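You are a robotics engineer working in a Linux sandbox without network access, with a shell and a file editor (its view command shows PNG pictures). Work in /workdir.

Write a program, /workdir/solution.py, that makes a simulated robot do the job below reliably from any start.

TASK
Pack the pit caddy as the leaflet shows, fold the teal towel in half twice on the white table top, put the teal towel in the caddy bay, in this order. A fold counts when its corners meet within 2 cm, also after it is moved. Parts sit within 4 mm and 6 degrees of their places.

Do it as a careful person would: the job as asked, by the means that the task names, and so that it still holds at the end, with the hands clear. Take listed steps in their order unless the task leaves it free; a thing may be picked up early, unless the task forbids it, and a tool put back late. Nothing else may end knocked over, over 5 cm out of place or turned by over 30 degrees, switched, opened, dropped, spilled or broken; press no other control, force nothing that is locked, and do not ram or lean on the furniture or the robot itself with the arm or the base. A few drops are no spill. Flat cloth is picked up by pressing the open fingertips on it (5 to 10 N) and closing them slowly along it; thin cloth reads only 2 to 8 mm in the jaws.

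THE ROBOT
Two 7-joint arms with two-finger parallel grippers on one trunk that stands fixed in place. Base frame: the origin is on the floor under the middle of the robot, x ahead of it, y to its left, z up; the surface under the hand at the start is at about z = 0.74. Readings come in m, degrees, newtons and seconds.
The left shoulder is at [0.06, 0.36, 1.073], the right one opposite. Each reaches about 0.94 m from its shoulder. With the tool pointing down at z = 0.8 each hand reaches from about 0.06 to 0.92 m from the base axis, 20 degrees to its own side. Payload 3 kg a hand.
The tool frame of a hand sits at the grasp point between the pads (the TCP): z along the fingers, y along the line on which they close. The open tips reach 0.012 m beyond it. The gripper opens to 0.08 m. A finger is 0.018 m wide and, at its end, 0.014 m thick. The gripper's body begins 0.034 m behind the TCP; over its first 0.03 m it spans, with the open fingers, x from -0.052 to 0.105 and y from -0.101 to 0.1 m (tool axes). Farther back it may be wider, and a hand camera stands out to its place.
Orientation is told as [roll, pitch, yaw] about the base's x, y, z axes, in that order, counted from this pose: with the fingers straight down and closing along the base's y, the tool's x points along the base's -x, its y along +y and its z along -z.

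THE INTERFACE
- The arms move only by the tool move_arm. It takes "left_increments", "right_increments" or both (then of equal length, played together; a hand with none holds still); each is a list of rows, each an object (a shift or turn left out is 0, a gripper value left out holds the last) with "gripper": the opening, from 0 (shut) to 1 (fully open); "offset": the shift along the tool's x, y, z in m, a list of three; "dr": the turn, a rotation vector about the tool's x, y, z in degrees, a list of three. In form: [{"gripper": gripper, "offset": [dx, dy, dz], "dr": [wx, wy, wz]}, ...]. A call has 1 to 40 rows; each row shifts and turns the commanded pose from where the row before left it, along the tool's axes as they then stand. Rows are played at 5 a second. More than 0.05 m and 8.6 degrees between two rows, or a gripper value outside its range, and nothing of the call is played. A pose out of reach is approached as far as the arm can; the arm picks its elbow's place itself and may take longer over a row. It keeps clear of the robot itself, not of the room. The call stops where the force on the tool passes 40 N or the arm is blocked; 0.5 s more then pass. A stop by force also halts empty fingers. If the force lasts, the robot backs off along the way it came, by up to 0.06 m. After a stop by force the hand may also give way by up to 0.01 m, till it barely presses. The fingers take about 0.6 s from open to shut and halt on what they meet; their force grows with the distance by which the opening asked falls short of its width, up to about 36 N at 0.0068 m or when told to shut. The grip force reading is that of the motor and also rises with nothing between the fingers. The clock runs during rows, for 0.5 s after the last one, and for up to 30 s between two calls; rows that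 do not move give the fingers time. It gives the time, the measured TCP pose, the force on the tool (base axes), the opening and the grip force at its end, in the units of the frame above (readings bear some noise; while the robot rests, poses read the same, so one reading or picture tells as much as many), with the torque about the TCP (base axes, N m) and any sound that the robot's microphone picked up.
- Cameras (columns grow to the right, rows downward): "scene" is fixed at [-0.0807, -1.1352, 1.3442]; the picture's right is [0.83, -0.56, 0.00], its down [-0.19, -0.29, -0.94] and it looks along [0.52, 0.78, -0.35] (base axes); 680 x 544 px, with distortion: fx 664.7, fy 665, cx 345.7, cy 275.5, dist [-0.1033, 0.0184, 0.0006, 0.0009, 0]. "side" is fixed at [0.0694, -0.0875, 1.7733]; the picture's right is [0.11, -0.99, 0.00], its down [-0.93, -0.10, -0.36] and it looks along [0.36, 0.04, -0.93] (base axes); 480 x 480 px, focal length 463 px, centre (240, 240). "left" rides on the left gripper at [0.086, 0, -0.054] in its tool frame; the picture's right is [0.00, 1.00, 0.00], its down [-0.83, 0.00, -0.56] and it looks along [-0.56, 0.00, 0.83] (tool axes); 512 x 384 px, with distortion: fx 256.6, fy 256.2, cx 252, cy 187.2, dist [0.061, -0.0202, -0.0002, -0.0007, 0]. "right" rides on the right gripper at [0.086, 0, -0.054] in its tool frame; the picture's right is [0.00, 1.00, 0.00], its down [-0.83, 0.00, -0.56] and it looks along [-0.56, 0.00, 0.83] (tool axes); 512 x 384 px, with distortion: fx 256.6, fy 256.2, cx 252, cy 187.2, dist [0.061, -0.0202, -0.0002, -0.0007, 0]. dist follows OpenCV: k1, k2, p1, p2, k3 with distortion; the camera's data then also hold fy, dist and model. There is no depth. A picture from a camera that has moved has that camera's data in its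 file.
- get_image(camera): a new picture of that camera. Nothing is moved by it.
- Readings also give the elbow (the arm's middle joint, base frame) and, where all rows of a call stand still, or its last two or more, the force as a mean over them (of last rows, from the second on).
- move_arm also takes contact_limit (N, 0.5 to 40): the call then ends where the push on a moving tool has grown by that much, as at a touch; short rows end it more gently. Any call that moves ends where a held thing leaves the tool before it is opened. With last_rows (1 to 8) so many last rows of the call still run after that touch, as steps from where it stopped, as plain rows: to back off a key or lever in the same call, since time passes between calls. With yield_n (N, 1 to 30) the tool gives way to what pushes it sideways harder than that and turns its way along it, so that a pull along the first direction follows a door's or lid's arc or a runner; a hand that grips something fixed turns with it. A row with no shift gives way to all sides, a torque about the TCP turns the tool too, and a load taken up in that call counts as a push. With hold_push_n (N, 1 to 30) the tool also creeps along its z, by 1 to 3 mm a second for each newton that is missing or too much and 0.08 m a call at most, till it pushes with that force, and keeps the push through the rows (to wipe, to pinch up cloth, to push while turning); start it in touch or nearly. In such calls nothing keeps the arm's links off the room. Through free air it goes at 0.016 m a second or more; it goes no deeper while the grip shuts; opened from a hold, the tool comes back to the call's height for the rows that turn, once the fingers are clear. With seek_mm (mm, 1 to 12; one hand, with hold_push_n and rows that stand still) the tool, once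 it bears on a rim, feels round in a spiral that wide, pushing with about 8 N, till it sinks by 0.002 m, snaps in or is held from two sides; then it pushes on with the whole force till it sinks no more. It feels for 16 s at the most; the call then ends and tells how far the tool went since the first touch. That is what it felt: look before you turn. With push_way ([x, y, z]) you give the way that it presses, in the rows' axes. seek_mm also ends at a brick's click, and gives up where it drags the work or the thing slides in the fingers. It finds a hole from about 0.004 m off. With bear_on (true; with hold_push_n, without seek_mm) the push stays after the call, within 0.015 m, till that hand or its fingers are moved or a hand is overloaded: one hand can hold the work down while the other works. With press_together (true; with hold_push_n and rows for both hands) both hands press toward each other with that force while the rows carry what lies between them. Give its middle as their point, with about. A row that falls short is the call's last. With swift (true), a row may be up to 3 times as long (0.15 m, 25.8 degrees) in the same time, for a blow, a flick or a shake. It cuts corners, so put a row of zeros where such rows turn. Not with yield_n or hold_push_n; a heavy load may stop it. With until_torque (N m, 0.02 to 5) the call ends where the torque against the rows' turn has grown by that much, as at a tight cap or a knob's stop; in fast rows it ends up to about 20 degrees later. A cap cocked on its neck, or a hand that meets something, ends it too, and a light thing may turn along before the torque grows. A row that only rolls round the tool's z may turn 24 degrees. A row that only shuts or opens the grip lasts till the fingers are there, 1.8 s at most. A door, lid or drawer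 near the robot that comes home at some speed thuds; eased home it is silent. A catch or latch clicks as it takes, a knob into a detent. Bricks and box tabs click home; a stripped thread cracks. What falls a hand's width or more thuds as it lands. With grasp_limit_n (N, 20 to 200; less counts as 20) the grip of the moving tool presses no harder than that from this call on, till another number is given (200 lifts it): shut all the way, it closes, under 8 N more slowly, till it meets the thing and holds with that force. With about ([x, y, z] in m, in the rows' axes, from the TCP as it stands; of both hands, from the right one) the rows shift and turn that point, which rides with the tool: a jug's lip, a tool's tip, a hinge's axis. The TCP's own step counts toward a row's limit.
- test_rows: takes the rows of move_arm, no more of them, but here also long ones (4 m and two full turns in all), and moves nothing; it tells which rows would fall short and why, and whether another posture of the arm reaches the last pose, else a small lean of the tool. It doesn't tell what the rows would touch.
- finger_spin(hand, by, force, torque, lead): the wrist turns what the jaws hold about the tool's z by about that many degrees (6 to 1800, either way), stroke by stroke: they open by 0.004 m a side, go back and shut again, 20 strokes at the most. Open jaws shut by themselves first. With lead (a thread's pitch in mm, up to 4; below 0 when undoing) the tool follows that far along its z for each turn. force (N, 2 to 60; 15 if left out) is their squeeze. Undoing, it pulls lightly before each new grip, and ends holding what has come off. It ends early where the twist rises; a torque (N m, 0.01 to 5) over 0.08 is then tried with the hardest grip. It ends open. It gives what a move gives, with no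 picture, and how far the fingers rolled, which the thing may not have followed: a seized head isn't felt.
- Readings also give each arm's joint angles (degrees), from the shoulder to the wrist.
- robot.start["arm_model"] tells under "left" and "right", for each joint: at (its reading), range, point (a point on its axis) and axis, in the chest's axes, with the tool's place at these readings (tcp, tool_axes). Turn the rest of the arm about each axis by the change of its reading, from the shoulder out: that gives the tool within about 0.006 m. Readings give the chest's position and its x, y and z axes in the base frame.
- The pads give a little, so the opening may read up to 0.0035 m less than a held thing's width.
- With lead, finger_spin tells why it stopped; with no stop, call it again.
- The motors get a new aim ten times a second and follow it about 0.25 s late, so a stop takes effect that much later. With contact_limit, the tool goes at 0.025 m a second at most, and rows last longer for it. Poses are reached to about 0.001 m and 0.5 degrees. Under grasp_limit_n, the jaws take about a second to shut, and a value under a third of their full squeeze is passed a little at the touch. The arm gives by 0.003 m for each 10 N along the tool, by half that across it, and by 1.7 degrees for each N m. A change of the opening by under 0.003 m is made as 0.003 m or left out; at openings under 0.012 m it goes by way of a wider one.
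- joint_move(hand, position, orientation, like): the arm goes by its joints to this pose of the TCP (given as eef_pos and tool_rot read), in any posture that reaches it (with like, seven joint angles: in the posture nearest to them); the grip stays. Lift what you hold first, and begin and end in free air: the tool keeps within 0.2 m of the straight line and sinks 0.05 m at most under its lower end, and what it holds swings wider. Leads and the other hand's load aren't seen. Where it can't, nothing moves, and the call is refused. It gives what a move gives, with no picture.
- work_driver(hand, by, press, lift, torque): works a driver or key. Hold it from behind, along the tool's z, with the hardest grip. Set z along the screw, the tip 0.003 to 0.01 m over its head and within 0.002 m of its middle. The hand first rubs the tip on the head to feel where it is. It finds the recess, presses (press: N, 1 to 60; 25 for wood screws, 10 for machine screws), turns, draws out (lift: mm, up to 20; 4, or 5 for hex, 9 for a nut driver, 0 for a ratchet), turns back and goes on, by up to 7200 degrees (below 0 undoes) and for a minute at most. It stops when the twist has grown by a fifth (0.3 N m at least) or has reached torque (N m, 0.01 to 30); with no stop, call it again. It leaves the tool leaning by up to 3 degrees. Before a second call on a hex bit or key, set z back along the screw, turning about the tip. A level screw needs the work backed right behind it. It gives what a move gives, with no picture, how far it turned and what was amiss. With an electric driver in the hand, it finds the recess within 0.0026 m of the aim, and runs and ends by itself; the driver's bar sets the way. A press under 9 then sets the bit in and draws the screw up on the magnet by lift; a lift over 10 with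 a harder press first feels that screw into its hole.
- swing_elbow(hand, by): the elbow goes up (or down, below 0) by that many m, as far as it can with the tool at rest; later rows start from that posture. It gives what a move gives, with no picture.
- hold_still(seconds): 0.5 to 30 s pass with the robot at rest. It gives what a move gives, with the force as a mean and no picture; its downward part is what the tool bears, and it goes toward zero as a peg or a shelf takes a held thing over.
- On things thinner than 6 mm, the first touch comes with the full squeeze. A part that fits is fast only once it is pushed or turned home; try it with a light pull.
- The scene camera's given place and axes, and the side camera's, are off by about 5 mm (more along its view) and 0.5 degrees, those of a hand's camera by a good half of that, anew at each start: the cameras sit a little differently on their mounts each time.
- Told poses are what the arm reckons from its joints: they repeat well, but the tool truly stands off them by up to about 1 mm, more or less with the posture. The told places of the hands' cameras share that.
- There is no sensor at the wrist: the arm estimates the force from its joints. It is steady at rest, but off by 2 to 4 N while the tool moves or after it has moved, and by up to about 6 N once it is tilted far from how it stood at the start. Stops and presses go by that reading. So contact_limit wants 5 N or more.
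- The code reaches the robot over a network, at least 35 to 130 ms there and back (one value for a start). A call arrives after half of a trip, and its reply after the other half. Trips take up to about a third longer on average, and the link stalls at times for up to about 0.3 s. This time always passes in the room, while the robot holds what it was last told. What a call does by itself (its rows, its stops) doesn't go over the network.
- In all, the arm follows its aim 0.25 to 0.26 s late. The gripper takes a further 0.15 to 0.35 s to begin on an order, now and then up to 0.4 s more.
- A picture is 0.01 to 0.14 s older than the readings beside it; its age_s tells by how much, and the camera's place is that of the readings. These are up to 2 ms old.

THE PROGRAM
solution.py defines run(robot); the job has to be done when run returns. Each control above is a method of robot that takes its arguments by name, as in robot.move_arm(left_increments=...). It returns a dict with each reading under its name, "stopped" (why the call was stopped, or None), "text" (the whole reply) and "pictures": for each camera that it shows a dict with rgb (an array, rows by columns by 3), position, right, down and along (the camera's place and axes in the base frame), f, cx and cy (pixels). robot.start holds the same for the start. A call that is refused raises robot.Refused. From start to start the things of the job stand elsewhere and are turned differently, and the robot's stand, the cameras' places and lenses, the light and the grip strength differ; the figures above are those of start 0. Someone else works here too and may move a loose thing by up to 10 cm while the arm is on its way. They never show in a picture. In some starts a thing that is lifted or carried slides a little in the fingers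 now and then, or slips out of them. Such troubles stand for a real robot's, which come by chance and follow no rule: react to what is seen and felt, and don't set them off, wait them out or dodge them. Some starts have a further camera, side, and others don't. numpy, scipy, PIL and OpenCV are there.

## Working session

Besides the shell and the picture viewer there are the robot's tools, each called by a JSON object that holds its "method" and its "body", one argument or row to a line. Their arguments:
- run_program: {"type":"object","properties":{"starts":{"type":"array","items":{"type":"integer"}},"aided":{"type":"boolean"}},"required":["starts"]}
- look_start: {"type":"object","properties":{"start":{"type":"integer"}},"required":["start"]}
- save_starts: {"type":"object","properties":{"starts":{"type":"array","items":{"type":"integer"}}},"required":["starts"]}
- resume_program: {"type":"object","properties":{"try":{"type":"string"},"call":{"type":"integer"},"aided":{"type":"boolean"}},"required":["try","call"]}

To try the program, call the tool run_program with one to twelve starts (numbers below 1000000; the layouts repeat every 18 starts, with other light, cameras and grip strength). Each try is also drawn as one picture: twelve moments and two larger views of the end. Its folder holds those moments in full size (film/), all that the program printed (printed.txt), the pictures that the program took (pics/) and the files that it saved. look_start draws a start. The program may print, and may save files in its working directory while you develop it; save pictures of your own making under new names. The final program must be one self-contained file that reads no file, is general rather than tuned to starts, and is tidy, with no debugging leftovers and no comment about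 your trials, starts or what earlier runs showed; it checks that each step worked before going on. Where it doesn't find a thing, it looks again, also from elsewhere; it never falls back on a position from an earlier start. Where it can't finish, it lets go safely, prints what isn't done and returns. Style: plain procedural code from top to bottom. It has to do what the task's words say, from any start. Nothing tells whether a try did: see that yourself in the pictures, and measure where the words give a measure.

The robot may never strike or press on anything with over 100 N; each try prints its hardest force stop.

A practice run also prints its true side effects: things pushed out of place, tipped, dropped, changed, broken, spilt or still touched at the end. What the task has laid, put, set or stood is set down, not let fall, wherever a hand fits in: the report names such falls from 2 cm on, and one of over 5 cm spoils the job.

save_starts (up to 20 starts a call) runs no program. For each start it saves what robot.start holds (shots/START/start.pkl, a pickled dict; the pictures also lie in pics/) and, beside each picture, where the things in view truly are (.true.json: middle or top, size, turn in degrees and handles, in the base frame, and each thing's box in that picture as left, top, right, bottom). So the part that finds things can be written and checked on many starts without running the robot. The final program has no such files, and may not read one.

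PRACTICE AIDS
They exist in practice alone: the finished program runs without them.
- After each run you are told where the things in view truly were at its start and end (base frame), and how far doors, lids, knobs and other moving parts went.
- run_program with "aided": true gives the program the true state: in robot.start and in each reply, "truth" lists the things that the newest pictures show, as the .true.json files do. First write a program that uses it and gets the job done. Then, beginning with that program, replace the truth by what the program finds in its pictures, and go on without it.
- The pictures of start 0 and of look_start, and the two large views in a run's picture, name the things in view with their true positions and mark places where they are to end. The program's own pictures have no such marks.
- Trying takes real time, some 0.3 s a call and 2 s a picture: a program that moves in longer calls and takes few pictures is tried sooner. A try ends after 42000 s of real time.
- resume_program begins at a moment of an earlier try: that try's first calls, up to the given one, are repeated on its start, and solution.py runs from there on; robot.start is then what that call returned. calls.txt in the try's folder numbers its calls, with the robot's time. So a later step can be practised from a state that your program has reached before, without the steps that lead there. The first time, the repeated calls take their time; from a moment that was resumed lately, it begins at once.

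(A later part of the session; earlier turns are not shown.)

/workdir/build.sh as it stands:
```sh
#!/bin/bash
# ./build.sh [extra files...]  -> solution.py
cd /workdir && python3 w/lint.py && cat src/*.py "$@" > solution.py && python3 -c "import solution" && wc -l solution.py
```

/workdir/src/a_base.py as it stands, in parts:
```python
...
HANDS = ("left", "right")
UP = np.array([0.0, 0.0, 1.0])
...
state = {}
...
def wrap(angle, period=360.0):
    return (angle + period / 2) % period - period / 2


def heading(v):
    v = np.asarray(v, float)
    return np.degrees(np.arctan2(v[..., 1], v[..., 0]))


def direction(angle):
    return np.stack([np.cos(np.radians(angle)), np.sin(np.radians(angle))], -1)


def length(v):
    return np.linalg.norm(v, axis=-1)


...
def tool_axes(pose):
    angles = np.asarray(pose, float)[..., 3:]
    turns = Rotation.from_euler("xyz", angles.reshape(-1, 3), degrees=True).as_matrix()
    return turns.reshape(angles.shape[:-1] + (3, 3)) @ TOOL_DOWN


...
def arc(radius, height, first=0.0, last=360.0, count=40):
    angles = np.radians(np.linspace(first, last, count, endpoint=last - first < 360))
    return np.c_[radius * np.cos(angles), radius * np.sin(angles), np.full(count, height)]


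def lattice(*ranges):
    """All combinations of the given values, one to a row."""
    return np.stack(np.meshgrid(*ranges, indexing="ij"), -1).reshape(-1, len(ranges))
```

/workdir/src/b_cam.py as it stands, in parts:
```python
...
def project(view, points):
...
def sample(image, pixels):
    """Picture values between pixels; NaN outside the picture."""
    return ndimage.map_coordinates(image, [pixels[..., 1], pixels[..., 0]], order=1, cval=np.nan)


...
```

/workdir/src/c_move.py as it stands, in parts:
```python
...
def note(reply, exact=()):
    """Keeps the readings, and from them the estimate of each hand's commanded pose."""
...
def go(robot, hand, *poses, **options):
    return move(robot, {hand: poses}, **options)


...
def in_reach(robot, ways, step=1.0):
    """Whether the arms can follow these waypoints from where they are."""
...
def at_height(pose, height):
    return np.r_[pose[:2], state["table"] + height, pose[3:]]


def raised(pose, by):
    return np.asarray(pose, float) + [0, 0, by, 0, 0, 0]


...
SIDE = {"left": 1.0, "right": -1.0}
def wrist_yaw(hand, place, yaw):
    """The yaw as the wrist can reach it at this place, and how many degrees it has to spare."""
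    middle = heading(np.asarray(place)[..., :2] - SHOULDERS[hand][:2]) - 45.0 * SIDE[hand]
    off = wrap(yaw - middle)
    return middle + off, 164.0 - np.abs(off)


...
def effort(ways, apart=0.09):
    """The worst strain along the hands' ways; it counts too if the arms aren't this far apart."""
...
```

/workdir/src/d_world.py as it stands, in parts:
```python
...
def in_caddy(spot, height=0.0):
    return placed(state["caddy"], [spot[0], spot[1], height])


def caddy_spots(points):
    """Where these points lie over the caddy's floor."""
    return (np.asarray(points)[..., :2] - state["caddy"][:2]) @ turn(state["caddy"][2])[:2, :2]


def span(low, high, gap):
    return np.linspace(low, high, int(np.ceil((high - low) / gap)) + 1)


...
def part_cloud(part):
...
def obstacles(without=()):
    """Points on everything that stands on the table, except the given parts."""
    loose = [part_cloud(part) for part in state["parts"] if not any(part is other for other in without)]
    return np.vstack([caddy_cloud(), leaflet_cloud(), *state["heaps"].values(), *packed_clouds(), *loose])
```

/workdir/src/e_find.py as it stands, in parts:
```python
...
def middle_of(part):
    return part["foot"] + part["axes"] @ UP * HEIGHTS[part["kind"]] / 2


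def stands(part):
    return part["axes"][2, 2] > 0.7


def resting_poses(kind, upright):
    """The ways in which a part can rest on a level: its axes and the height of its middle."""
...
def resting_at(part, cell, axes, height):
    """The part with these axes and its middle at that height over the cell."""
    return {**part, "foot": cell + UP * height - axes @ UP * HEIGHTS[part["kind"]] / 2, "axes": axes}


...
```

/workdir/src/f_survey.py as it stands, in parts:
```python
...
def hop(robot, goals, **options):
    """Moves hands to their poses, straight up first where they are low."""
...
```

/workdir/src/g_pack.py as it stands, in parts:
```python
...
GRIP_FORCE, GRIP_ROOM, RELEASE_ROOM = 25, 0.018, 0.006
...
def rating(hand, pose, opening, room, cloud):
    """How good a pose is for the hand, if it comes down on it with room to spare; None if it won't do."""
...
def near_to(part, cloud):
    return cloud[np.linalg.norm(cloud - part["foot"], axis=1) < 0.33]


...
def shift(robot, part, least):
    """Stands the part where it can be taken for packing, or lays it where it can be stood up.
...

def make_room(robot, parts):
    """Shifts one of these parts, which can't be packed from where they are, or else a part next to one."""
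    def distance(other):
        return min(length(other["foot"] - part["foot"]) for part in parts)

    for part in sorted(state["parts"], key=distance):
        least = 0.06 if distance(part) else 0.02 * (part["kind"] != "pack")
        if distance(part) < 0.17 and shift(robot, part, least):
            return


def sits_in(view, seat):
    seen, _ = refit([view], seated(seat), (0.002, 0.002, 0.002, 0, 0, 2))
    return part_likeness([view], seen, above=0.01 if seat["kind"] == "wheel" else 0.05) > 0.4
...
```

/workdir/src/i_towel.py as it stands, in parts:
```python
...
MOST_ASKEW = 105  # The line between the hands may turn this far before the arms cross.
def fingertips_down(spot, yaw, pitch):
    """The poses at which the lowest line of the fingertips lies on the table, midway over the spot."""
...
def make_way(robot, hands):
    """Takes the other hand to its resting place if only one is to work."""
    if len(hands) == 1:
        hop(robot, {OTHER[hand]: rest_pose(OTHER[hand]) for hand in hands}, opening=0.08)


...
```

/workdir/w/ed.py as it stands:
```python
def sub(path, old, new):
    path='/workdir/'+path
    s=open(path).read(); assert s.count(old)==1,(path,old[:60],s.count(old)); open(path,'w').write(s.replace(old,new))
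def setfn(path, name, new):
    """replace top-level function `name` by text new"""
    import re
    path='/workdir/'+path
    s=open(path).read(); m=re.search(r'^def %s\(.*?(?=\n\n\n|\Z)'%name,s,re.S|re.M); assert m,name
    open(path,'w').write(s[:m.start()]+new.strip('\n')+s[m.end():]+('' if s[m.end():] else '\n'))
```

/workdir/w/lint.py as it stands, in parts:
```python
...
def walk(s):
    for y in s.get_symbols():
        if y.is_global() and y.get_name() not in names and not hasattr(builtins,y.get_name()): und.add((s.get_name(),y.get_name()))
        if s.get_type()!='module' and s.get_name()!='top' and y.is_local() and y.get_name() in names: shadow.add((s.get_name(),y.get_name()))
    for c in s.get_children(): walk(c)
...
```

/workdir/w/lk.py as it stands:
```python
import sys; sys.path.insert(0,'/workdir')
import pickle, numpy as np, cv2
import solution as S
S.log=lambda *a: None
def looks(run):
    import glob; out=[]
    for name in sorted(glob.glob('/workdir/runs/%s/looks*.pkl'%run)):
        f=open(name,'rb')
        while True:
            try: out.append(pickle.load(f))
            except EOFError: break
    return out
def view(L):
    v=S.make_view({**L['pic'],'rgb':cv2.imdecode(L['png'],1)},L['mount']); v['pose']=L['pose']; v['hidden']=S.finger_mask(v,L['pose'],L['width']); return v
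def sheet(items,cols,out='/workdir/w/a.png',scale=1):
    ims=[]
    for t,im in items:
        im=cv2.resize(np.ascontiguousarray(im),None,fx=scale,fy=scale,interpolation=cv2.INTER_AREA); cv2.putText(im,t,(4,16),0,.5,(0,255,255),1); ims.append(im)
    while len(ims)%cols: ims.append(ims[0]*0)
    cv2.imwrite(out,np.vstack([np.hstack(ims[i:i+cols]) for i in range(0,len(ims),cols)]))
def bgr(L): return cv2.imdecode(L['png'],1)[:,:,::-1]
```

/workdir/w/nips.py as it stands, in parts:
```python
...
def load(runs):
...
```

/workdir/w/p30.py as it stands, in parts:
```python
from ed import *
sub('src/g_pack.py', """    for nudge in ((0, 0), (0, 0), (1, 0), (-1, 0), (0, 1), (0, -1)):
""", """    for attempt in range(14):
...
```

```bash
cd /workdir/w; cat > p42.py <<'E'
from ed import *
sub('src/g_pack.py','''def make_room(robot, parts):''','''def drag(robot, part):
    """Draws a lying part away from what hems it in, with the shut fingertips pressed on it; False if no hand can."""
    cloud, body, middle = near_to(part, obstacles([part])), part_cloud(part), middle_of(part)
    things, open_table = cKDTree(obstacles([part])[:, :2]), in_caddy([0.03, -0.3])
    way = max(arc(0.06, 0, count=12), key=lambda way: -0.5 * length(middle + way - open_table) + sum(
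        min(things.query((body + share * way)[:, :2])[0].min(), 0.06) for share in (0.3, 1)))
    rated = []
    for hand, along, yaw, pitch in product(HANDS, (0, -0.02, 0.02), range(0, 360, 30), (0, -25, 25, -40, 40)):
        spot = (middle + along * part["axes"][:, 2])[:2]
        top = body[length(body[:, :2] - spot) < 0.015, 2].max() - state["table"]
        pose = raised(fingertips_down(spot, wrist_yaw(hand, spot, yaw)[0], pitch), top)
        poses = [pose, pose + np.r_[way, 0, 0, 0]]
        values = [rating(hand, pose, 0, RELEASE_ROOM, cloud) for pose in poses]
        if None not in values:
            rated.append((min(values) - 0.05 * abs(along), hand, poses))
    for _, hand, (start, end) in sorted(rated, key=lambda entry: -entry[0])[:12]:
        make_way(robot, [hand])
        if in_reach(robot, {hand: [raised(start, 0.2), start, end]}):
            if not (hop(robot, {hand: raised(start, 0.2)}, opening=0) or go(robot, hand, raised(start, 0.02), step=0.02)):
                go(robot, hand, raised(start, -0.003), contact_limit=6)
                go(robot, hand, state["aim"][hand] + end - start, step=0.004, hold_push_n=6,
                   push_way=(-UP @ tool_axes(start)).tolist())
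            go(robot, hand, at_height(state["aim"][hand], 0.2), step=0.02)
            return True
    return False


def make_room(robot, parts):''')
sub('src/g_pack.py','''        if distance(part) < 0.17 and shift(robot, part, least):
            return
''','''        if distance(part) < 0.17 and shift(robot, part, least):
            return
    for part in parts:
        if not stands(part) and drag(robot, part):
            return
''')
E
python3 p42.py; cd ..; ./build.sh; cd w; nproc; cat > t89.py <<'E'
from lk import *
import time
from multiprocessing import Pool
class R: pass
def one(k):
    S.state.update(pickle.load(open('/workdir/runs/105_start118/state.pkl','rb')))
    rng=np.random.default_rng(k); S.in_reach=lambda *a,**k: True; S.hop=lambda *a,**k: None; S.pick_up=lambda *a: None
    got=[]; S.go=lambda r,h,*p,**o: got.append((h,p[0].round(3)))
    if k==0: part=S.state['parts'][0]
    else:
        kind,col=[('pack','blue'),('bottle','red')][k%2]
        S.state['parts']=[]
        while 1:
            ways=S.resting_poses(kind,False); part=S.resting_at({'kind':kind,'colour':col},S.in_caddy([rng.uniform(-.22,.3),rng.uniform(-.5,.12)]),*ways[rng.integers(len(ways))])
            c=S.part_cloud(part); sp=S.caddy_spots(c)
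            if S.cKDTree(S.obstacles()[:,:2]).query(c[:,:2])[0].min()>.005: break
        S.state['parts']=[part]
    L=[l for l in looks('105_start118') if 259<l['n']<=273]; S.state['views']=[view(l) for l in L]
    t=time.process_time(); a=S.shift(R,part,0); t1=time.process_time(); b=a or S.drag(R,part)
    return '%s %s h%.0f shift %s drag %s %.0fs %.0fs %s'%(part['kind'],(S.caddy_spots(S.middle_of(part))*100).round(),S.heading(part['axes'][:,2]),a,b,t1-t,time.process_time()-t1,got[:1])
with Pool(4) as p:
    out=p.map(one,range(48))
print(sum('shift True' in o for o in out))
for o in out:
    if 'shift False' in o: print(o)
E
time OMP_NUM_THREADS=1 python3 t89.py
```

```text
dup []
undefined set() shadow {('strip_lays', 'drag'), ('likeness', 'product'), ('add', 'shift'), ('fill_seat', 'lift'), ('finger_mask', 'block'), ('seat_goal', 'lift'), ('straight_run', 'run'), ('project', 'flat'), ('sweep_course', 'drag')}
unused [] long lines 12
2453 solution.py
2
44
pack [ 30. -20.] h26 shift False drag True 1s 0s [('left', array([  0.741,   0.123,   0.8  ,   0.   , -40.   ,  30.   ]))]
bottle [ 29. -24.] h-24 shift False drag True 3s 0s [('left', array([  0.735,   0.099,   0.802,   0.   , -25.   ,   0.   ]))]
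pack [-16. -43.] h-108 shift False drag True 2s 0s [('left', array([ 0.299, -0.105,  0.797,  0.   ,  0.   ,  0.   ]))]
bottle [  8. -17.] h180 shift False drag True 3s 1s [('left', array([ 0.538,  0.156,  0.8  ,  0.   ,  0.   , -0.   ]))]
real	0m39.393s
user	1m15.266s
sys	0m0.627s
```

```bash
cd /workdir && cat build.sh && cat w/lint.py && python3 w/lint.py; ls w | tr '\n' ' '
```

```text
#!/bin/bash
# ./build.sh [extra files...]  -> solution.py
cd /workdir && python3 w/lint.py && cat src/*.py "$@" > solution.py && python3 -c "import solution" && wc -l solution.py
import ast,glob,builtins,symtable,collections,re
src=''.join(open(f).read() for f in sorted(glob.glob('/workdir/src/*.py'))); t=ast.parse(src)
names=[]
for n in t.body:
    if isinstance(n,(ast.FunctionDef,ast.ClassDef)): names.append(n.name)
    elif isinstance(n,ast.Assign): names+=[x.id for tg in n.targets for x in ast.walk(tg) if isinstance(x,ast.Name)]
    elif isinstance(n,(ast.Import,ast.ImportFrom)): names+=[a.asname or a.name for a in n.names]
print('dup',[k for k,c in collections.Counter(names).items() if c>1])
und=set(); shadow=set()
def walk(s):
    for y in s.get_symbols():
        if y.is_global() and y.get_name() not in names and not hasattr(builtins,y.get_name()): und.add((s.get_name(),y.get_name()))
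        if s.get_type()!='module' and s.get_name()!='top' and y.is_local() and y.get_name() in names: shadow.add((s.get_name(),y.get_name()))
    for c in s.get_children(): walk(c)
walk(symtable.symtable(src,'s','exec')); print('undefined',und,'shadow',shadow)
print('unused',[k for k in names if len(re.findall(r'\b%s\b'%k,src))<2 and k!='run'],'long lines',sum(len(l)>120 for l in src.splitlines()))
fs={n.name:n for n in t.body if isinstance(n,ast.FunctionDef)}
for c in ast.walk(t):
    if isinstance(c,ast.Call) and isinstance(c.func,ast.Name) and c.func.id in fs and not any(isinstance(a,ast.Starred) for a in c.args):
        a=fs[c.func.id].args; n=len(c.args)+sum(k.arg in [x.arg for x in a.args] for k in c.keywords)
        if n<len(a.args)-len(a.defaults) or (len(c.args)>len(a.args) and not a.vararg): print('ARGS',c.func.id,c.lineno)
dup []
undefined set() shadow {('strip_lays', 'drag'), ('seat_goal', 'lift'), ('likeness', 'product'), ('add', 'shift'), ('sweep_course', 'drag'), ('project', 'flat'), ('fill_seat', 'lift'), ('finger_mask', 'block'), ('straight_run', 'run')}
unused [] long lines 12
R.npy a.png aided1.py armfit.py b.png cam.py ck.py d0.py d1.py d10.py d2.py d3.py d4.py d5.py d6.py d7.py d8.py d9.py dev.py ds ds.pkl ds.py ds2.pkl ds_all.pkl e0.py e1.py e1_margin.py e2.py e3.py e4.py e5.py e6.py ed.py exp.py exp_arm.py fd_096.pkl fd_097.pkl fd_101.pkl fd_102.pkl fd_103.pkl fd_104.pkl folded.pkl folds.py ik.py layouts.pkl lg.py lib.py lint.py lk.py mine.py mont.py mp.py near.pkl nips.py outl.pkl p1.py p10.py p11.py p2.py p20.py p21.py p22.py p3.py p30.py p31.py p4.py p40.py p41.py p42.py p5.py p6.py p7.py p8.py p9.py padfit.py picks.py pk_095.pkl pk_096.pkl pk_097.pkl pk_098.pkl pk_099.pkl pk_101.pkl pk_102.pkl rounds.py scene0.png scene1.png see.py see2.py see_096.pkl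 see_097.pkl see_101.pkl see_102.pkl sees_101.pkl sees_102.pkl sees_103.pkl sees_104.pkl seq.py sheet.py show.sh side0.png side1.png sol_prev.py spikes.py src_bak_048 src_bak_057 src_bak_059 src_bak_064 src_bak_070 src_bak_073 src_bak_095 src_bak_096 src_bak_100 src_bak_101 src_bak_103 src_bak_104 src_bak_104b src_bak_105 strip.py t1.py t10.py t11.py t12.py t13.py t14.py t15.py t16.py t17.py t18.py t19.npy t19.py t2.py t20.py t3.py t30.py t31.py t32.py t33.py t34.py t35.py t4.py t40.py t41.py t42.py t43.py t44.py t45.py t46.py t47.py t48.py t49.py t5.py t50.py t51.py t52.py t53.py t54.py t55.pkl t55.py t56.py t57.py t58.py t59.py t6.py t60.npy t60.py t61.py t62.py t63.py t64.py t65.py t66.py t67.py t7.py t70.py t71.py t72.py t73.py t74.py t75.py t76.py t77.py t78.py t79.py t8.py t80.py t81.py t82.py t83.py t84.py t85.py t86.py t87.py t88.py t89.py t9.py tr.py truth.py variant 
```

```bash
cd /workdir && awk 'length>120 {print FILENAME":"FNR": "$0}' src/*.py; grep -n '\bdrag\b' src/*.py; python3 - <<'E'
import ast,glob
for f in sorted(glob.glob('src/*.py')):
    s=open(f).read(); t=ast.parse(s)
    for n in ast.walk(t):
        if isinstance(n,ast.FunctionDef) and n.name in ('seat_goal','likeness','add','project','fill_seat','finger_mask','straight_run'):
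            print('#',f,n.lineno); print(ast.get_source_segment(s,n))
E
```

```text
src/e_find.py:168:         near |= sample(gap, project(view, where)) < slack * view["focal"][0] / np.linalg.norm(where - view["at"], axis=1)
src/e_find.py:194:             if part["score"] > 0.3 and all(np.linalg.norm(middle_of(part) - middle_of(other)) > apart for other in found):
src/e_find.py:262:     frames = lattice(span(0.1, 0.55, 0.012), span(-0.45, 0.45, 0.015), [-24, -12, 0, 12, 24]) + state["caddy"] * [1, 1, 0]
src/f_survey.py:39:                 note(robot.joint_move(hand=hand, position=pose[:3], orientation=pose[3:], like=[0, 0, 0, 130, 0, 80, 0]),
src/g_pack.py:325:             if not (hop(robot, {hand: raised(start, 0.2)}, opening=0) or go(robot, hand, raised(start, 0.02), step=0.02)):
src/h_towel_see.py:62:                                        - heading(outline - np.roll(outline, reach, axis=0))) for reach in (4, 8, 20, 40))
src/h_towel_see.py:174:     return corners.mean(axis=0) + outward * ((corners[lead] + sides[lead] / 2 - corners.mean(axis=0)) @ outward), outward
src/i_towel.py:323:     flaps = [-SIDE[hand] * np.sign(picks[hand]["inward"] @ direction(poses[hand][5] + 90)) * (1 if hand in scoops else 0.5)
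src/i_towel.py:334:         troubles = [effort(poses, apart=0.11), (np.abs(wrap(heading(spots[0] - spots[1]) - 90)) - 65) / (MOST_ASKEW - 65)]
src/j_fold.py:116:     before, aside, askew, lead = lattice(span(0.07, 0.19, 0.02), span(-0.04, 0.1, 0.02), np.arange(-30, 31, 10), [-1, 1]).T
src/j_fold.py:123:     costs = 0.006 * np.abs(askew) + 0.5 * np.abs(aside) / before + 0.001 * np.abs(wrap(swing)) + 3 * np.abs(before - 0.12)
src/j_fold.py:201:         rough = [(tip - tips.mean(axis=0)) @ state["way"] < 0 and roughness(views, outline, tip) > 0.0102 for tip in tips]
src/g_pack.py:307:def drag(robot, part):
src/g_pack.py:344:        if not stands(part) and drag(robot, part):
src/j_fold.py:17:def sweep_course(hang, end, drag=0.0):
src/j_fold.py:19:    return np.array([[0, hang + 0.025], [0.8 * hang, 0.72 * hang], [0.95 * hang + drag, 0.58 * hang],
src/j_fold.py:20:                     [1.45 * hang + drag, end + 0.01], [1.45 * hang + drag + 0.02, end]])
src/j_fold.py:46:    for drag, cost in ((0.065, 0.0), (0.03, 0.3), (0.0, 0.7)):
src/j_fold.py:47:        course = sweep_course(TOWEL_SHORT / 2 - 0.02, 0.012, drag)
# src/b_cam.py 28
def project(view, points):
    local = (np.asarray(points, float) - view["at"]) @ view["axes"].T
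    flat = local[..., :2] / np.maximum(local[..., 2:], 1e-3)
    flat = np.clip(flat, -1.5, 1.5)
    x, y = flat[..., 0], flat[..., 1]
    k1, k2, p1, p2, k3 = view["dist"]
    r2 = x * x + y * y
    gain = 1 + r2 * (k1 + r2 * (k2 + r2 * k3))
    bent = np.stack([x * gain + 2 * p1 * x * y + p2 * (r2 + 2 * x * x),
                     y * gain + 2 * p2 * x * y + p1 * (r2 + 2 * y * y)], -1)
    return bent * view["focal"] + view["centre"]
# src/b_cam.py 163
def finger_mask(view, pose, width):
    """The pixels that a hand's own fingers cover."""
    mask = np.zeros(view["raw"].shape[:2], np.uint8)
    for side in (-1, 1):
        for block in (lattice([-0.01, 0.01], [-0.001, 0.016], [-0.008, 0.012]),
                      np.vstack([lattice([-0.011, 0.011], [0.005, 0.018], [-0.006]),
                                 lattice([-0.012, 0.012], [0.0, 0.028], [-0.03])]),
                      lattice([-0.012, 0.012], [-0.001, 0.028], [-0.05, -0.026])):
            corners = pose[:3] + (block + [0, width / 2, 0]) * [1, side, 1] @ tool_axes(pose).T
            cv2.fillConvexPoly(mask, cv2.convexHull(np.int32(project(view, corners))), 1)
    return mask > 0
# src/e_find.py 5
def likeness(views, groups, feet, axes, in_view=0.03, unseen=0.0):
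    """How well each pose (feet, axes) of a thing agrees with the views, from 0 to 1.

    A group is (points, their normals, layer name, whether that layer should be high).
    Where less than the share in_view of a group shows, the rest counts as unseen.
    """
    product = np.ones(len(feet))
    for points, normals, name, wanted in groups:
        total, weight = np.zeros(len(feet)), np.zeros(len(feet))
        where = feet[:, None] + points @ axes.transpose(0, 2, 1)
        facing = normals @ axes.transpose(0, 2, 1)
        for view in views:
            value = sample(layer(view, name), project(view, where))
            share = np.maximum(np.sum(facing * unit(view["at"] - where), axis=-1) - 0.15, 0) * np.isfinite(value)
            total += np.sum(share * np.nan_to_num(value if wanted else 1 - value), axis=1)
            weight += share.sum(axis=1)
        missing = np.maximum(in_view * len(points) - weight, 0)
        product *= (total + unseen * missing) / (weight + missing)
    return product
# src/e_find.py 71
def add(points, shift, name="pale", least=0.12):
        edges.append((project(view, foot + points @ axes.T), project(view, foot + (points + shift) @ axes.T),
                      name, least))
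# src/e_find.py 204
def add(points, shift, name, least):
        edges.append((project(view, placed(frame, points)), project(view, placed(frame, points + shift)), name, least))
# src/g_pack.py 208
def seat_goal(seat, spin, lift):
    """The part in its seat, turned about its axis and released a little over its rest."""
    part = seated(seat)
    return {**part, "foot": part["foot"] + UP * lift, "axes": turn(spin) @ part["axes"],
            "spin": spin, "lift": lift, "cost": 0.3 * lift}
# src/g_pack.py 353
def fill_seat(robot, seat):
    """One attempt at bringing a fitting part into the seat."""
    unwind(robot)
    survey(robot)
    hop(robot, {"right": rest_pose("right")})
    kind = seat["kind"]
    fitting = [part for part in state["parts"] if (part["kind"], part["colour"]) == (kind, seat["colour"])]
    goals = [seat_goal(seat, spin, lift) for spin in range(0, 360, 180 if kind == "pack" else 10)
             for lift in ((0.0, 0.004, 0.008, 0.012, 0.015) if kind == "wheel" else (0.0,))]
    for part in sorted(filter(stands, fitting), key=lambda part: np.linalg.norm(part["foot"][:2] - state["caddy"][:2])):
        plan = plan_transfer(robot, "left", part, goals, PACKING_PITCHES[kind])
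        if plan:
            break
    else:
        if fitting:
            make_room(robot, fitting)
        return
    grasp, goal, height = plan
    grip = pick_up(robot, "left", part, grasp, height)
    if grip is None:
        return
    went_in, grip = insert(robot, grip, seat, goal, height)
    if went_in:
        let_go(robot, "left", 0.18)
        view = look(robot, "left")
        follow_caddy(covered(view, [part_cloud(seated(seat))]), search=False)
        seat["filled"] = sits_in(view, seat)
    elif grip is not None:
        set_down(robot, "left", grip, part, height)
# src/h_towel_see.py 39
def straight_run(points):
    """The line along which these points set out: a point on it, its way, and how far they keep to it."""
    for count in range(8, min(len(points), 30), 2):
        middle = points[2:count].mean(axis=0)
        way = unit((points[2:count] - middle).T @ np.arange(count - 2))
        if count > 8 and np.abs((points[2:count] - middle) @ left_of(way)).max() > 0.0015:
            break
        run = middle, way, count * OUTLINE_GAP
    return run
```

```bash
cd /workdir && for s in e_find.py:164:170 e_find.py:190:197 e_find.py:259:264 f_survey.py:34:42 g_pack.py:300:352 h_towel_see.py:58:64 h_towel_see.py:168:175 i_towel.py:320:337 j_fold.py:112:125 j_fold.py:196:204; do IFS=: read f a b <<<"$s"; echo "# $f"; sed -n "${a},${b}p" src/$f; done; grep -n '^def \(shift\|lift\|block\|flat\|run\)\b\|import' src/*.py
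```

```text
# e_find.py
    for view in views:
        gap = cv2.distanceTransform(np.uint8(~(layer(view, colour) > 0.6)), cv2.DIST_L2, 3)
        where = cells + UP * (HEIGHTS[kind] * 0.8 if upright else 0.02)
        slack = 0.026 if kind == "wheel" else 0.003 if upright else 0.015
        near |= sample(gap, project(view, where)) < slack * view["focal"][0] / np.linalg.norm(where - view["at"], axis=1)
    cells = cells[near]
    if not len(cells):
# e_find.py
    for upright in (True, False):
        candidates, found = found + search_parts(views, kind, colour, count, cells, upright), []
        for part in sorted(candidates, key=lambda part: -part["score"]):
            apart = 0.026 if all(map(stands, found + [part])) else 0.045
            if part["score"] > 0.3 and all(np.linalg.norm(middle_of(part) - middle_of(other)) > apart for other in found):
                found.append(part)
        if sum(part["score"] > 0.65 for part in found) >= count:
            break
# e_find.py
    blank = np.vstack([lattice([0.195, 0.08, -0.075, -0.193], [0.03, 0.06, 0.165]),
                       lattice([0.145, 0.0, -0.135], [0.004, 0.139])])
    looks = [(*on_sheet(np.vstack(pictures)), "red", True), (*on_sheet(blank), "red", False)]
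    frames = lattice(span(0.1, 0.55, 0.012), span(-0.45, 0.45, 0.015), [-24, -12, 0, 12, 24]) + state["caddy"] * [1, 1, 0]
    for reach in ((0.015, 0.02, 10), (0.005, 0.005, 2), None):
        feet = np.c_[frames[:, :2], np.full(len(frames), state["table"])]
# f_survey.py
    for hand in HANDS:
        joints, pose = state["reply"][hand + "_joint angles"], rest_pose(hand).tolist()
        if abs(joints[2]) > 90 or abs(joints[4]) > 110:
            park(robot)
            with suppress(robot.Refused):
                note(robot.joint_move(hand=hand, position=pose[:3], orientation=pose[3:], like=[0, 0, 0, 130, 0, 80, 0]),
                     exact=[hand])


# g_pack.py
    level = CADDY_FLOOR * (np.abs(caddy_spots(middle_of(part))) < CADDY_HALF).all()
    lying = [goal for goal in goals_for(part["axes"], middle_of(part)[2] - state["table"] - level)
             if any(puts_for("left", grip_at(grasp, goal), standing[:24], cloud)
                    for grasp in grasps_for("left", goal, RIGHTING_PITCHES, cloud))]
    return transfer(robot, part, lying, SHIFTING_PITCHES)


def drag(robot, part):
    """Draws a lying part away from what hems it in, with the shut fingertips pressed on it; False if no hand can."""
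    cloud, body, middle = near_to(part, obstacles([part])), part_cloud(part), middle_of(part)
    things, open_table = cKDTree(obstacles([part])[:, :2]), in_caddy([0.03, -0.3])
    way = max(arc(0.06, 0, count=12), key=lambda way: -0.5 * length(middle + way - open_table) + sum(
        min(things.query((body + share * way)[:, :2])[0].min(), 0.06) for share in (0.3, 1)))
    rated = []
    for hand, along, yaw, pitch in product(HANDS, (0, -0.02, 0.02), range(0, 360, 30), (0, -25, 25, -40, 40)):
        spot = (middle + along * part["axes"][:, 2])[:2]
        top = body[length(body[:, :2] - spot) < 0.015, 2].max() - state["table"]
        pose = raised(fingertips_down(spot, wrist_yaw(hand, spot, yaw)[0], pitch), top)
        poses = [pose, pose + np.r_[way, 0, 0, 0]]
        values = [rating(hand, pose, 0, RELEASE_ROOM, cloud) for pose in poses]
        if None not in values:
            rated.append((min(values) - 0.05 * abs(along), hand, poses))
    for _, hand, (start, end) in sorted(rated, key=lambda entry: -entry[0])[:12]:
        make_way(robot, [hand])
        if in_reach(robot, {hand: [raised(start, 0.2), start, end]}):
            if not (hop(robot, {hand: raised(start, 0.2)}, opening=0) or go(robot, hand, raised(start, 0.02), step=0.02)):
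                go(robot, hand, raised(start, -0.003), contact_limit=6)
                go(robot, hand, state["aim"][hand] + end - start, step=0.004, hold_push_n=6,
                   push_way=(-UP @ tool_axes(start)).tolist())
            go(robot, hand, at_height(state["aim"][hand], 0.2), step=0.02)
            return True
    return False


def make_room(robot, parts):
    """Shifts one of these parts, which can't be packed from where they are, or else a part next to one."""
    def distance(other):
        return min(length(other["foot"] - part["foot"]) for part in parts)

    for part in sorted(state["parts"], key=distance):
        least = 0.06 if distance(part) else 0.02 * (part["kind"] != "pack")
        if distance(part) < 0.17 and shift(robot, part, least):
            return
    for part in parts:
        if not stands(part) and drag(robot, part):
            return


def sits_in(view, seat):
    seen, _ = refit([view], seated(seat), (0.002, 0.002, 0.002, 0, 0, 2))
    return part_likeness([view], seen, above=0.01 if seat["kind"] == "wheel" else 0.05) > 0.4


# h_towel_see.py

def corners_of(outline, views):
    """The outline's pointed places, each with the odds of its being a corner of the towel, the likeliest first."""
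    tiny, sharp, pointed, wide = (wrap(heading(np.roll(outline, -reach, axis=0) - outline)
                                       - heading(outline - np.roll(outline, reach, axis=0))) for reach in (4, 8, 20, 40))
    ahead = (outline - outline.mean(axis=0)) @ state["way"]
    odds = np.exp(1.3 * ramp(tiny, 20, 70) + 1.4 * ramp(pointed, 30, 120) + 0.011 * wide
# h_towel_see.py
    sides = np.roll(corners, -1, axis=0) - corners
    lead = (-left_of(unit(sides)) @ way).argmax()
    excess = length(np.roll(sides, -lead, axis=0)) - [along, across] * 2
    if stray > 0.024 or excess.max() > 0.010 or excess.min() < -0.021:
        return None
    outward = unit(-left_of(sides[lead] - sides[lead - 2]))
    return corners.mean(axis=0) + outward * ((corners[lead] + sides[lead] / 2 - corners.mean(axis=0)) @ outward), outward

# i_towel.py
    if len(picks) == 2:
        state["spans"].append(length(picks["left"]["tip"] - picks["right"]["tip"]))
    hands, spacing = hang_out(robot, list(poses))
    flaps = [-SIDE[hand] * np.sign(picks[hand]["inward"] @ direction(poses[hand][5] + 90)) * (1 if hand in scoops else 0.5)
             for hand in hands if picks]
    return hands, spacing, sum(flaps)


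def pair_effort(first, second):
    """How hard it would be to pinch cloth at both of these places at once; from about 1 on it can't be done."""
    things, efforts = cKDTree(obstacles()), []
    for spots, pitches in product(((first, second), (second, first)), lattice(NIP_PITCHES, NIP_PITCHES)):
        poses = {hand: fingertips_down(spot, wrist_yaw(hand, spot, heading(other - spot))[0], pitch)[:, None]
                 for hand, spot, other, pitch in zip(HANDS, spots, spots[::-1], pitches)}
        troubles = [effort(poses, apart=0.11), (np.abs(wrap(heading(spots[0] - spots[1]) - 90)) - 65) / (MOST_ASKEW - 65)]
        for hand, spot in zip(HANDS, spots):
            room = things.query(arm_points(hand, poses[hand])[:, 0, -3:], distance_upper_bound=0.1)[0].min(axis=1)
            troubles += [(0.1 - room) / 0.05, (0.07 - room_at(spot)) / 0.05, cramped(hand, spot)]
# j_fold.py

def packet_lays(pitches, spacing):
    """The ways of laying the second fold so that it points at the end of the caddy's bay."""
    course = sweep_course(TOWEL_LONG / 2 - 0.022, 0.014)
    before, aside, askew, lead = lattice(span(0.07, 0.19, 0.02), span(-0.04, 0.1, 0.02), np.arange(-30, 31, 10), [-1, 1]).T
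    way = direction(state["caddy"][2] + 90 + askew)
    ends = in_caddy(GATE)[:2] - way * before[:, None] - left_of(way) * aside[:, None]
    frames = np.c_[ends, heading(way * lead[:, None]), lead]
    rim = lattice(np.linspace(-course[-1, 0], 0, 4), [-0.08, 0.08])
    room = room_at(ends[:, None] + way[:, None] * rim[:, :1] + left_of(way)[:, None] * rim[:, 1:]).min(axis=1)
    swing = np.abs(frames[:, 2] + 90 - heading(state["aim"]["left"] - state["aim"]["right"]) % 360)
    costs = 0.006 * np.abs(askew) + 0.5 * np.abs(aside) / before + 0.001 * np.abs(wrap(swing)) + 3 * np.abs(before - 0.12)
    fit = (room > 0.01) & (np.abs(frames[:, 2]) < 115) & (np.abs(aside) < 0.6 * before)
    return rate_lays(frames[fit], costs[fit], HANDS, spacing, course, pitches, apart=0.04)
# j_fold.py

def smooth_towel(robot, views, outline):
    """Strokes the corners that may be curled if the towel lies flat or is folded once; returns how it looks then."""
    if state["folds"] == 1 and loop_of(outline, state["way"], *STRIP):
        tips, lacks = rectangle_of(outline)[0], np.zeros(4)
        rough = [(tip - tips.mean(axis=0)) @ state["way"] < 0 and roughness(views, outline, tip) > 0.0102 for tip in tips]
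    elif flat_hem(outline, 0.02):
        tips, lacks = tips_of(outline)
        rough = (lacks > 0.005) | ((tips - tips.mean(axis=0)) @ state["way"] > 0)
src/a_base.py:6:from collections import Counter
src/a_base.py:7:from contextlib import suppress
src/a_base.py:8:from itertools import permutations, product
src/a_base.py:10:import cv2
src/a_base.py:11:import numpy as np
src/a_base.py:12:from scipy import ndimage
src/a_base.py:13:from scipy.spatial import cKDTree
src/a_base.py:14:from scipy.spatial.transform import Rotation
src/d_world.py:46:def block(low, high, gap=0.007):
src/e_find.py:26:def flat(points):
src/g_pack.py:276:def shift(robot, part, least):
src/i_towel.py:270:def lift(robot, hands, height):
src/y_run.py:3:def run(robot):
```

```bash
cd /workdir/w && cat > p43.py <<'E'
from ed import *
import re,ast
def rename(f,fn,old,new):
    p='/workdir/'+f; s=open(p).read(); t=ast.parse(s); L=s.split('\n')
    for n in ast.walk(t):
        if isinstance(n,ast.FunctionDef) and n.name==fn:
            for i in range(n.lineno-1,n.end_lineno):
                L[i]=re.sub(r'(?<!["\w])%s(?!["\w])'%old,new,L[i])
    open(p,'w').write('\n'.join(L))
rename('src/b_cam.py','project','flat','ideal')
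rename('src/b_cam.py','finger_mask','block','piece')
rename('src/e_find.py','likeness','product','score')
rename('src/e_find.py','add','shift','out')
rename('src/g_pack.py','seat_goal','lift','above')
rename('src/g_pack.py','fill_seat','lift','above')
rename('src/h_towel_see.py','straight_run','run','line')
sub('src/g_pack.py','def drag(','def draw_part(')
sub('src/g_pack.py','and drag(robot','and draw_part(robot')
sub('src/e_find.py','''        near |= sample(gap, project(view, where)) < slack * view["focal"][0] / np.linalg.norm(where - view["at"], axis=1)
''','''        scale = view["focal"][0] / np.linalg.norm(where - view["at"], axis=1)
        near |= sample(gap, project(view, where)) < slack * scale
''')
sub('src/e_find.py','''            if part["score"] > 0.3 and all(np.linalg.norm(middle_of(part) - middle_of(other)) > apart for other in found):
''','''            alone = all(np.linalg.norm(middle_of(part) - middle_of(other)) > apart for other in found)
            if part["score"] > 0.3 and alone:
''')
sub('src/e_find.py','''    frames = lattice(span(0.1, 0.55, 0.012), span(-0.45, 0.45, 0.015), [-24, -12, 0, 12, 24]) + state["caddy"] * [1, 1, 0]
''','''    frames = lattice(span(0.1, 0.55, 0.012), span(-0.45, 0.45, 0.015), [-24, -12, 0, 12, 24])
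    frames[:, :2] += state["caddy"][:2]
''')
sub('src/f_survey.py','''                note(robot.joint_move(hand=hand, position=pose[:3], orientation=pose[3:], like=[0, 0, 0, 130, 0, 80, 0]),
                     exact=[hand])
''','''                note(robot.joint_move(hand=hand, position=pose[:3], orientation=pose[3:],
                                      like=[0, 0, 0, 130, 0, 80, 0]), exact=[hand])
''')
sub('src/g_pack.py','''            if not (hop(robot, {hand: raised(start, 0.2)}, opening=0) or go(robot, hand, raised(start, 0.02), step=0.02)):
''','''            if not (hop(robot, {hand: raised(start, 0.2)}, opening=0)
                    or go(robot, hand, raised(start, 0.02), step=0.02)):
''')
sub('src/h_towel_see.py','''                                       - heading(outline - np.roll(outline, reach, axis=0))) for reach in (4, 8, 20, 40))
''','''                                       - heading(outline - np.roll(outline, reach, axis=0)))
                                  for reach in (4, 8, 20, 40))
''')
sub('src/h_towel_see.py','''    return corners.mean(axis=0) + outward * ((corners[lead] + sides[lead] / 2 - corners.mean(axis=0)) @ outward), outward
''','''    middle = corners.mean(axis=0)
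    return middle + outward * ((corners[lead] + sides[lead] / 2 - middle) @ outward), outward
''')
sub('src/i_towel.py','''    flaps = [-SIDE[hand] * np.sign(picks[hand]["inward"] @ direction(poses[hand][5] + 90)) * (1 if hand in scoops else 0.5)
             for hand in hands if picks]
''','''    flaps = [-SIDE[hand] * np.sign(picks[hand]["inward"] @ direction(poses[hand][5] + 90))
             * (1 if hand in scoops else 0.5) for hand in hands if picks]
''')
sub('src/i_towel.py','''        troubles = [effort(poses, apart=0.11), (np.abs(wrap(heading(spots[0] - spots[1]) - 90)) - 65) / (MOST_ASKEW - 65)]
''','''        askew = np.abs(wrap(heading(spots[0] - spots[1]) - 90))
        troubles = [effort(poses, apart=0.11), (askew - 65) / (MOST_ASKEW - 65)]
''')
sub('src/j_fold.py','''    before, aside, askew, lead = lattice(span(0.07, 0.19, 0.02), span(-0.04, 0.1, 0.02), np.arange(-30, 31, 10), [-1, 1]).T
''','''    before, aside, askew, lead = lattice(span(0.07, 0.19, 0.02), span(-0.04, 0.1, 0.02), span(-30, 30, 10), [-1, 1]).T
''')
sub('src/j_fold.py','''    costs = 0.006 * np.abs(askew) + 0.5 * np.abs(aside) / before + 0.001 * np.abs(wrap(swing)) + 3 * np.abs(before - 0.12)
''','''    costs = 0.006 * abs(askew) + 0.5 * abs(aside) / before + 0.001 * abs(wrap(swing)) + 3 * abs(before - 0.12)
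''')
E
cd /workdir && cp -r src w/src_bak_106 && grep -n -A4 'def span\|def lattice' src/a_base.py && sed -n 158,168p src/h_towel_see.py && cd w && python3 p43.py && cd .. && ./build.sh && diff -r src w/src_bak_106 | grep '^<' | head -70 && cd w && time python3 t43.py 2>&1 | tail -20
```

```text
78:def lattice(*ranges):
79-    """All combinations of the given values, one to a row."""
80-    return np.stack(np.meshgrid(*ranges, indexing="ij"), -1).reshape(-1, len(ranges))
    return tips, np.max([length(outline[:, None] - tips).min(axis=0), short, np.roll(short, 1)], axis=0)


def loop_of(outline, way, along, across):
    """The middle and the outward way of the folded side that led along this way; None unless the fold is neat.

    Neat is a rectangle of about this size along that side and across it. If the corners of the
    layers don't meet, one layer stands out and the rectangle is too large or too ragged.
    """
    corners, stray = rectangle_of(outline)
    sides = np.roll(corners, -1, axis=0) - corners
dup []
undefined set() shadow set()
unused [] long lines 1
2460 solution.py
<     ideal = local[..., :2] / np.maximum(local[..., 2:], 1e-3)
<     ideal = np.clip(ideal, -1.5, 1.5)
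<     x, y = ideal[..., 0], ideal[..., 1]
<         for piece in (lattice([-0.01, 0.01], [-0.001, 0.016], [-0.008, 0.012]),
<             corners = pose[:3] + (piece + [0, width / 2, 0]) * [1, side, 1] @ tool_axes(pose).T
<     score = np.ones(len(feet))
<         score *= (total + unseen * missing) / (weight + missing)
<     return score
<     def add(points, out, name="pale", least=0.12):
<         edges.append((project(view, foot + points @ axes.T), project(view, foot + (points + out) @ axes.T),
<         scale = view["focal"][0] / np.linalg.norm(where - view["at"], axis=1)
<         near |= sample(gap, project(view, where)) < slack * scale
<             alone = all(np.linalg.norm(middle_of(part) - middle_of(other)) > apart for other in found)
<             if part["score"] > 0.3 and alone:
<     def add(points, out, name, least):
<         edges.append((project(view, placed(frame, points)), project(view, placed(frame, points + out)), name, least))
<     frames = lattice(span(0.1, 0.55, 0.012), span(-0.45, 0.45, 0.015), [-24, -12, 0, 12, 24])
<     frames[:, :2] += state["caddy"][:2]
<                 note(robot.joint_move(hand=hand, position=pose[:3], orientation=pose[3:],
<                                       like=[0, 0, 0, 130, 0, 80, 0]), exact=[hand])
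< def seat_goal(seat, spin, above):
<     return {**part, "foot": part["foot"] + UP * above, "axes": turn(spin) @ part["axes"],
<             "spin": spin, "lift": above, "cost": 0.3 * above}
< def draw_part(robot, part):
<             if not (hop(robot, {hand: raised(start, 0.2)}, opening=0)
<                     or go(robot, hand, raised(start, 0.02), step=0.02)):
<         if not stands(part) and draw_part(robot, part):
<     goals = [seat_goal(seat, spin, above) for spin in range(0, 360, 180 if kind == "pack" else 10)
<              for above in ((0.0, 0.004, 0.008, 0.012, 0.015) if kind == "wheel" else (0.0,))]
<         line = middle, way, count * OUTLINE_GAP
<     return line
<                                        - heading(outline - np.roll(outline, reach, axis=0)))
<                                   for reach in (4, 8, 20, 40))
<     middle = corners.mean(axis=0)
<     return middle + outward * ((corners[lead] + sides[lead] / 2 - middle) @ outward), outward
<     flaps = [-SIDE[hand] * np.sign(picks[hand]["inward"] @ direction(poses[hand][5] + 90))
<              * (1 if hand in scoops else 0.5) for hand in hands if picks]
<         askew = np.abs(wrap(heading(spots[0] - spots[1]) - 90))
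<         troubles = [effort(poses, apart=0.11), (askew - 65) / (MOST_ASKEW - 65)]
<     before, aside, askew, lead = lattice(span(0.07, 0.19, 0.02), span(-0.04, 0.1, 0.02), span(-30, 30, 10), [-1, 1]).T
<     costs = 0.006 * abs(askew) + 0.5 * abs(aside) / before + 0.001 * abs(wrap(swing)) + 3 * abs(before - 0.12)
lay_flat None 0.3
see 0
lay_flat None 0.2
see 0
see 0
fold_along True 1.0
see 1
see 1
fold_across True 0.1
packet [-0.057  -0.4427]
draw_packet True 0.0
packet [-0.0464125 -0.2927   ]
corners_meet False 0.0
packet [-0.0464125 -0.2927   ]
corners_meet True 0.0
draw_packet True 0.0
packet [-5.20000000e-02  1.00689686e-17]
corners_meet True 0.0
stow_towel True 0.1
176
real	0m3.506s
user	0m3.535s
sys	0m0.144s
```

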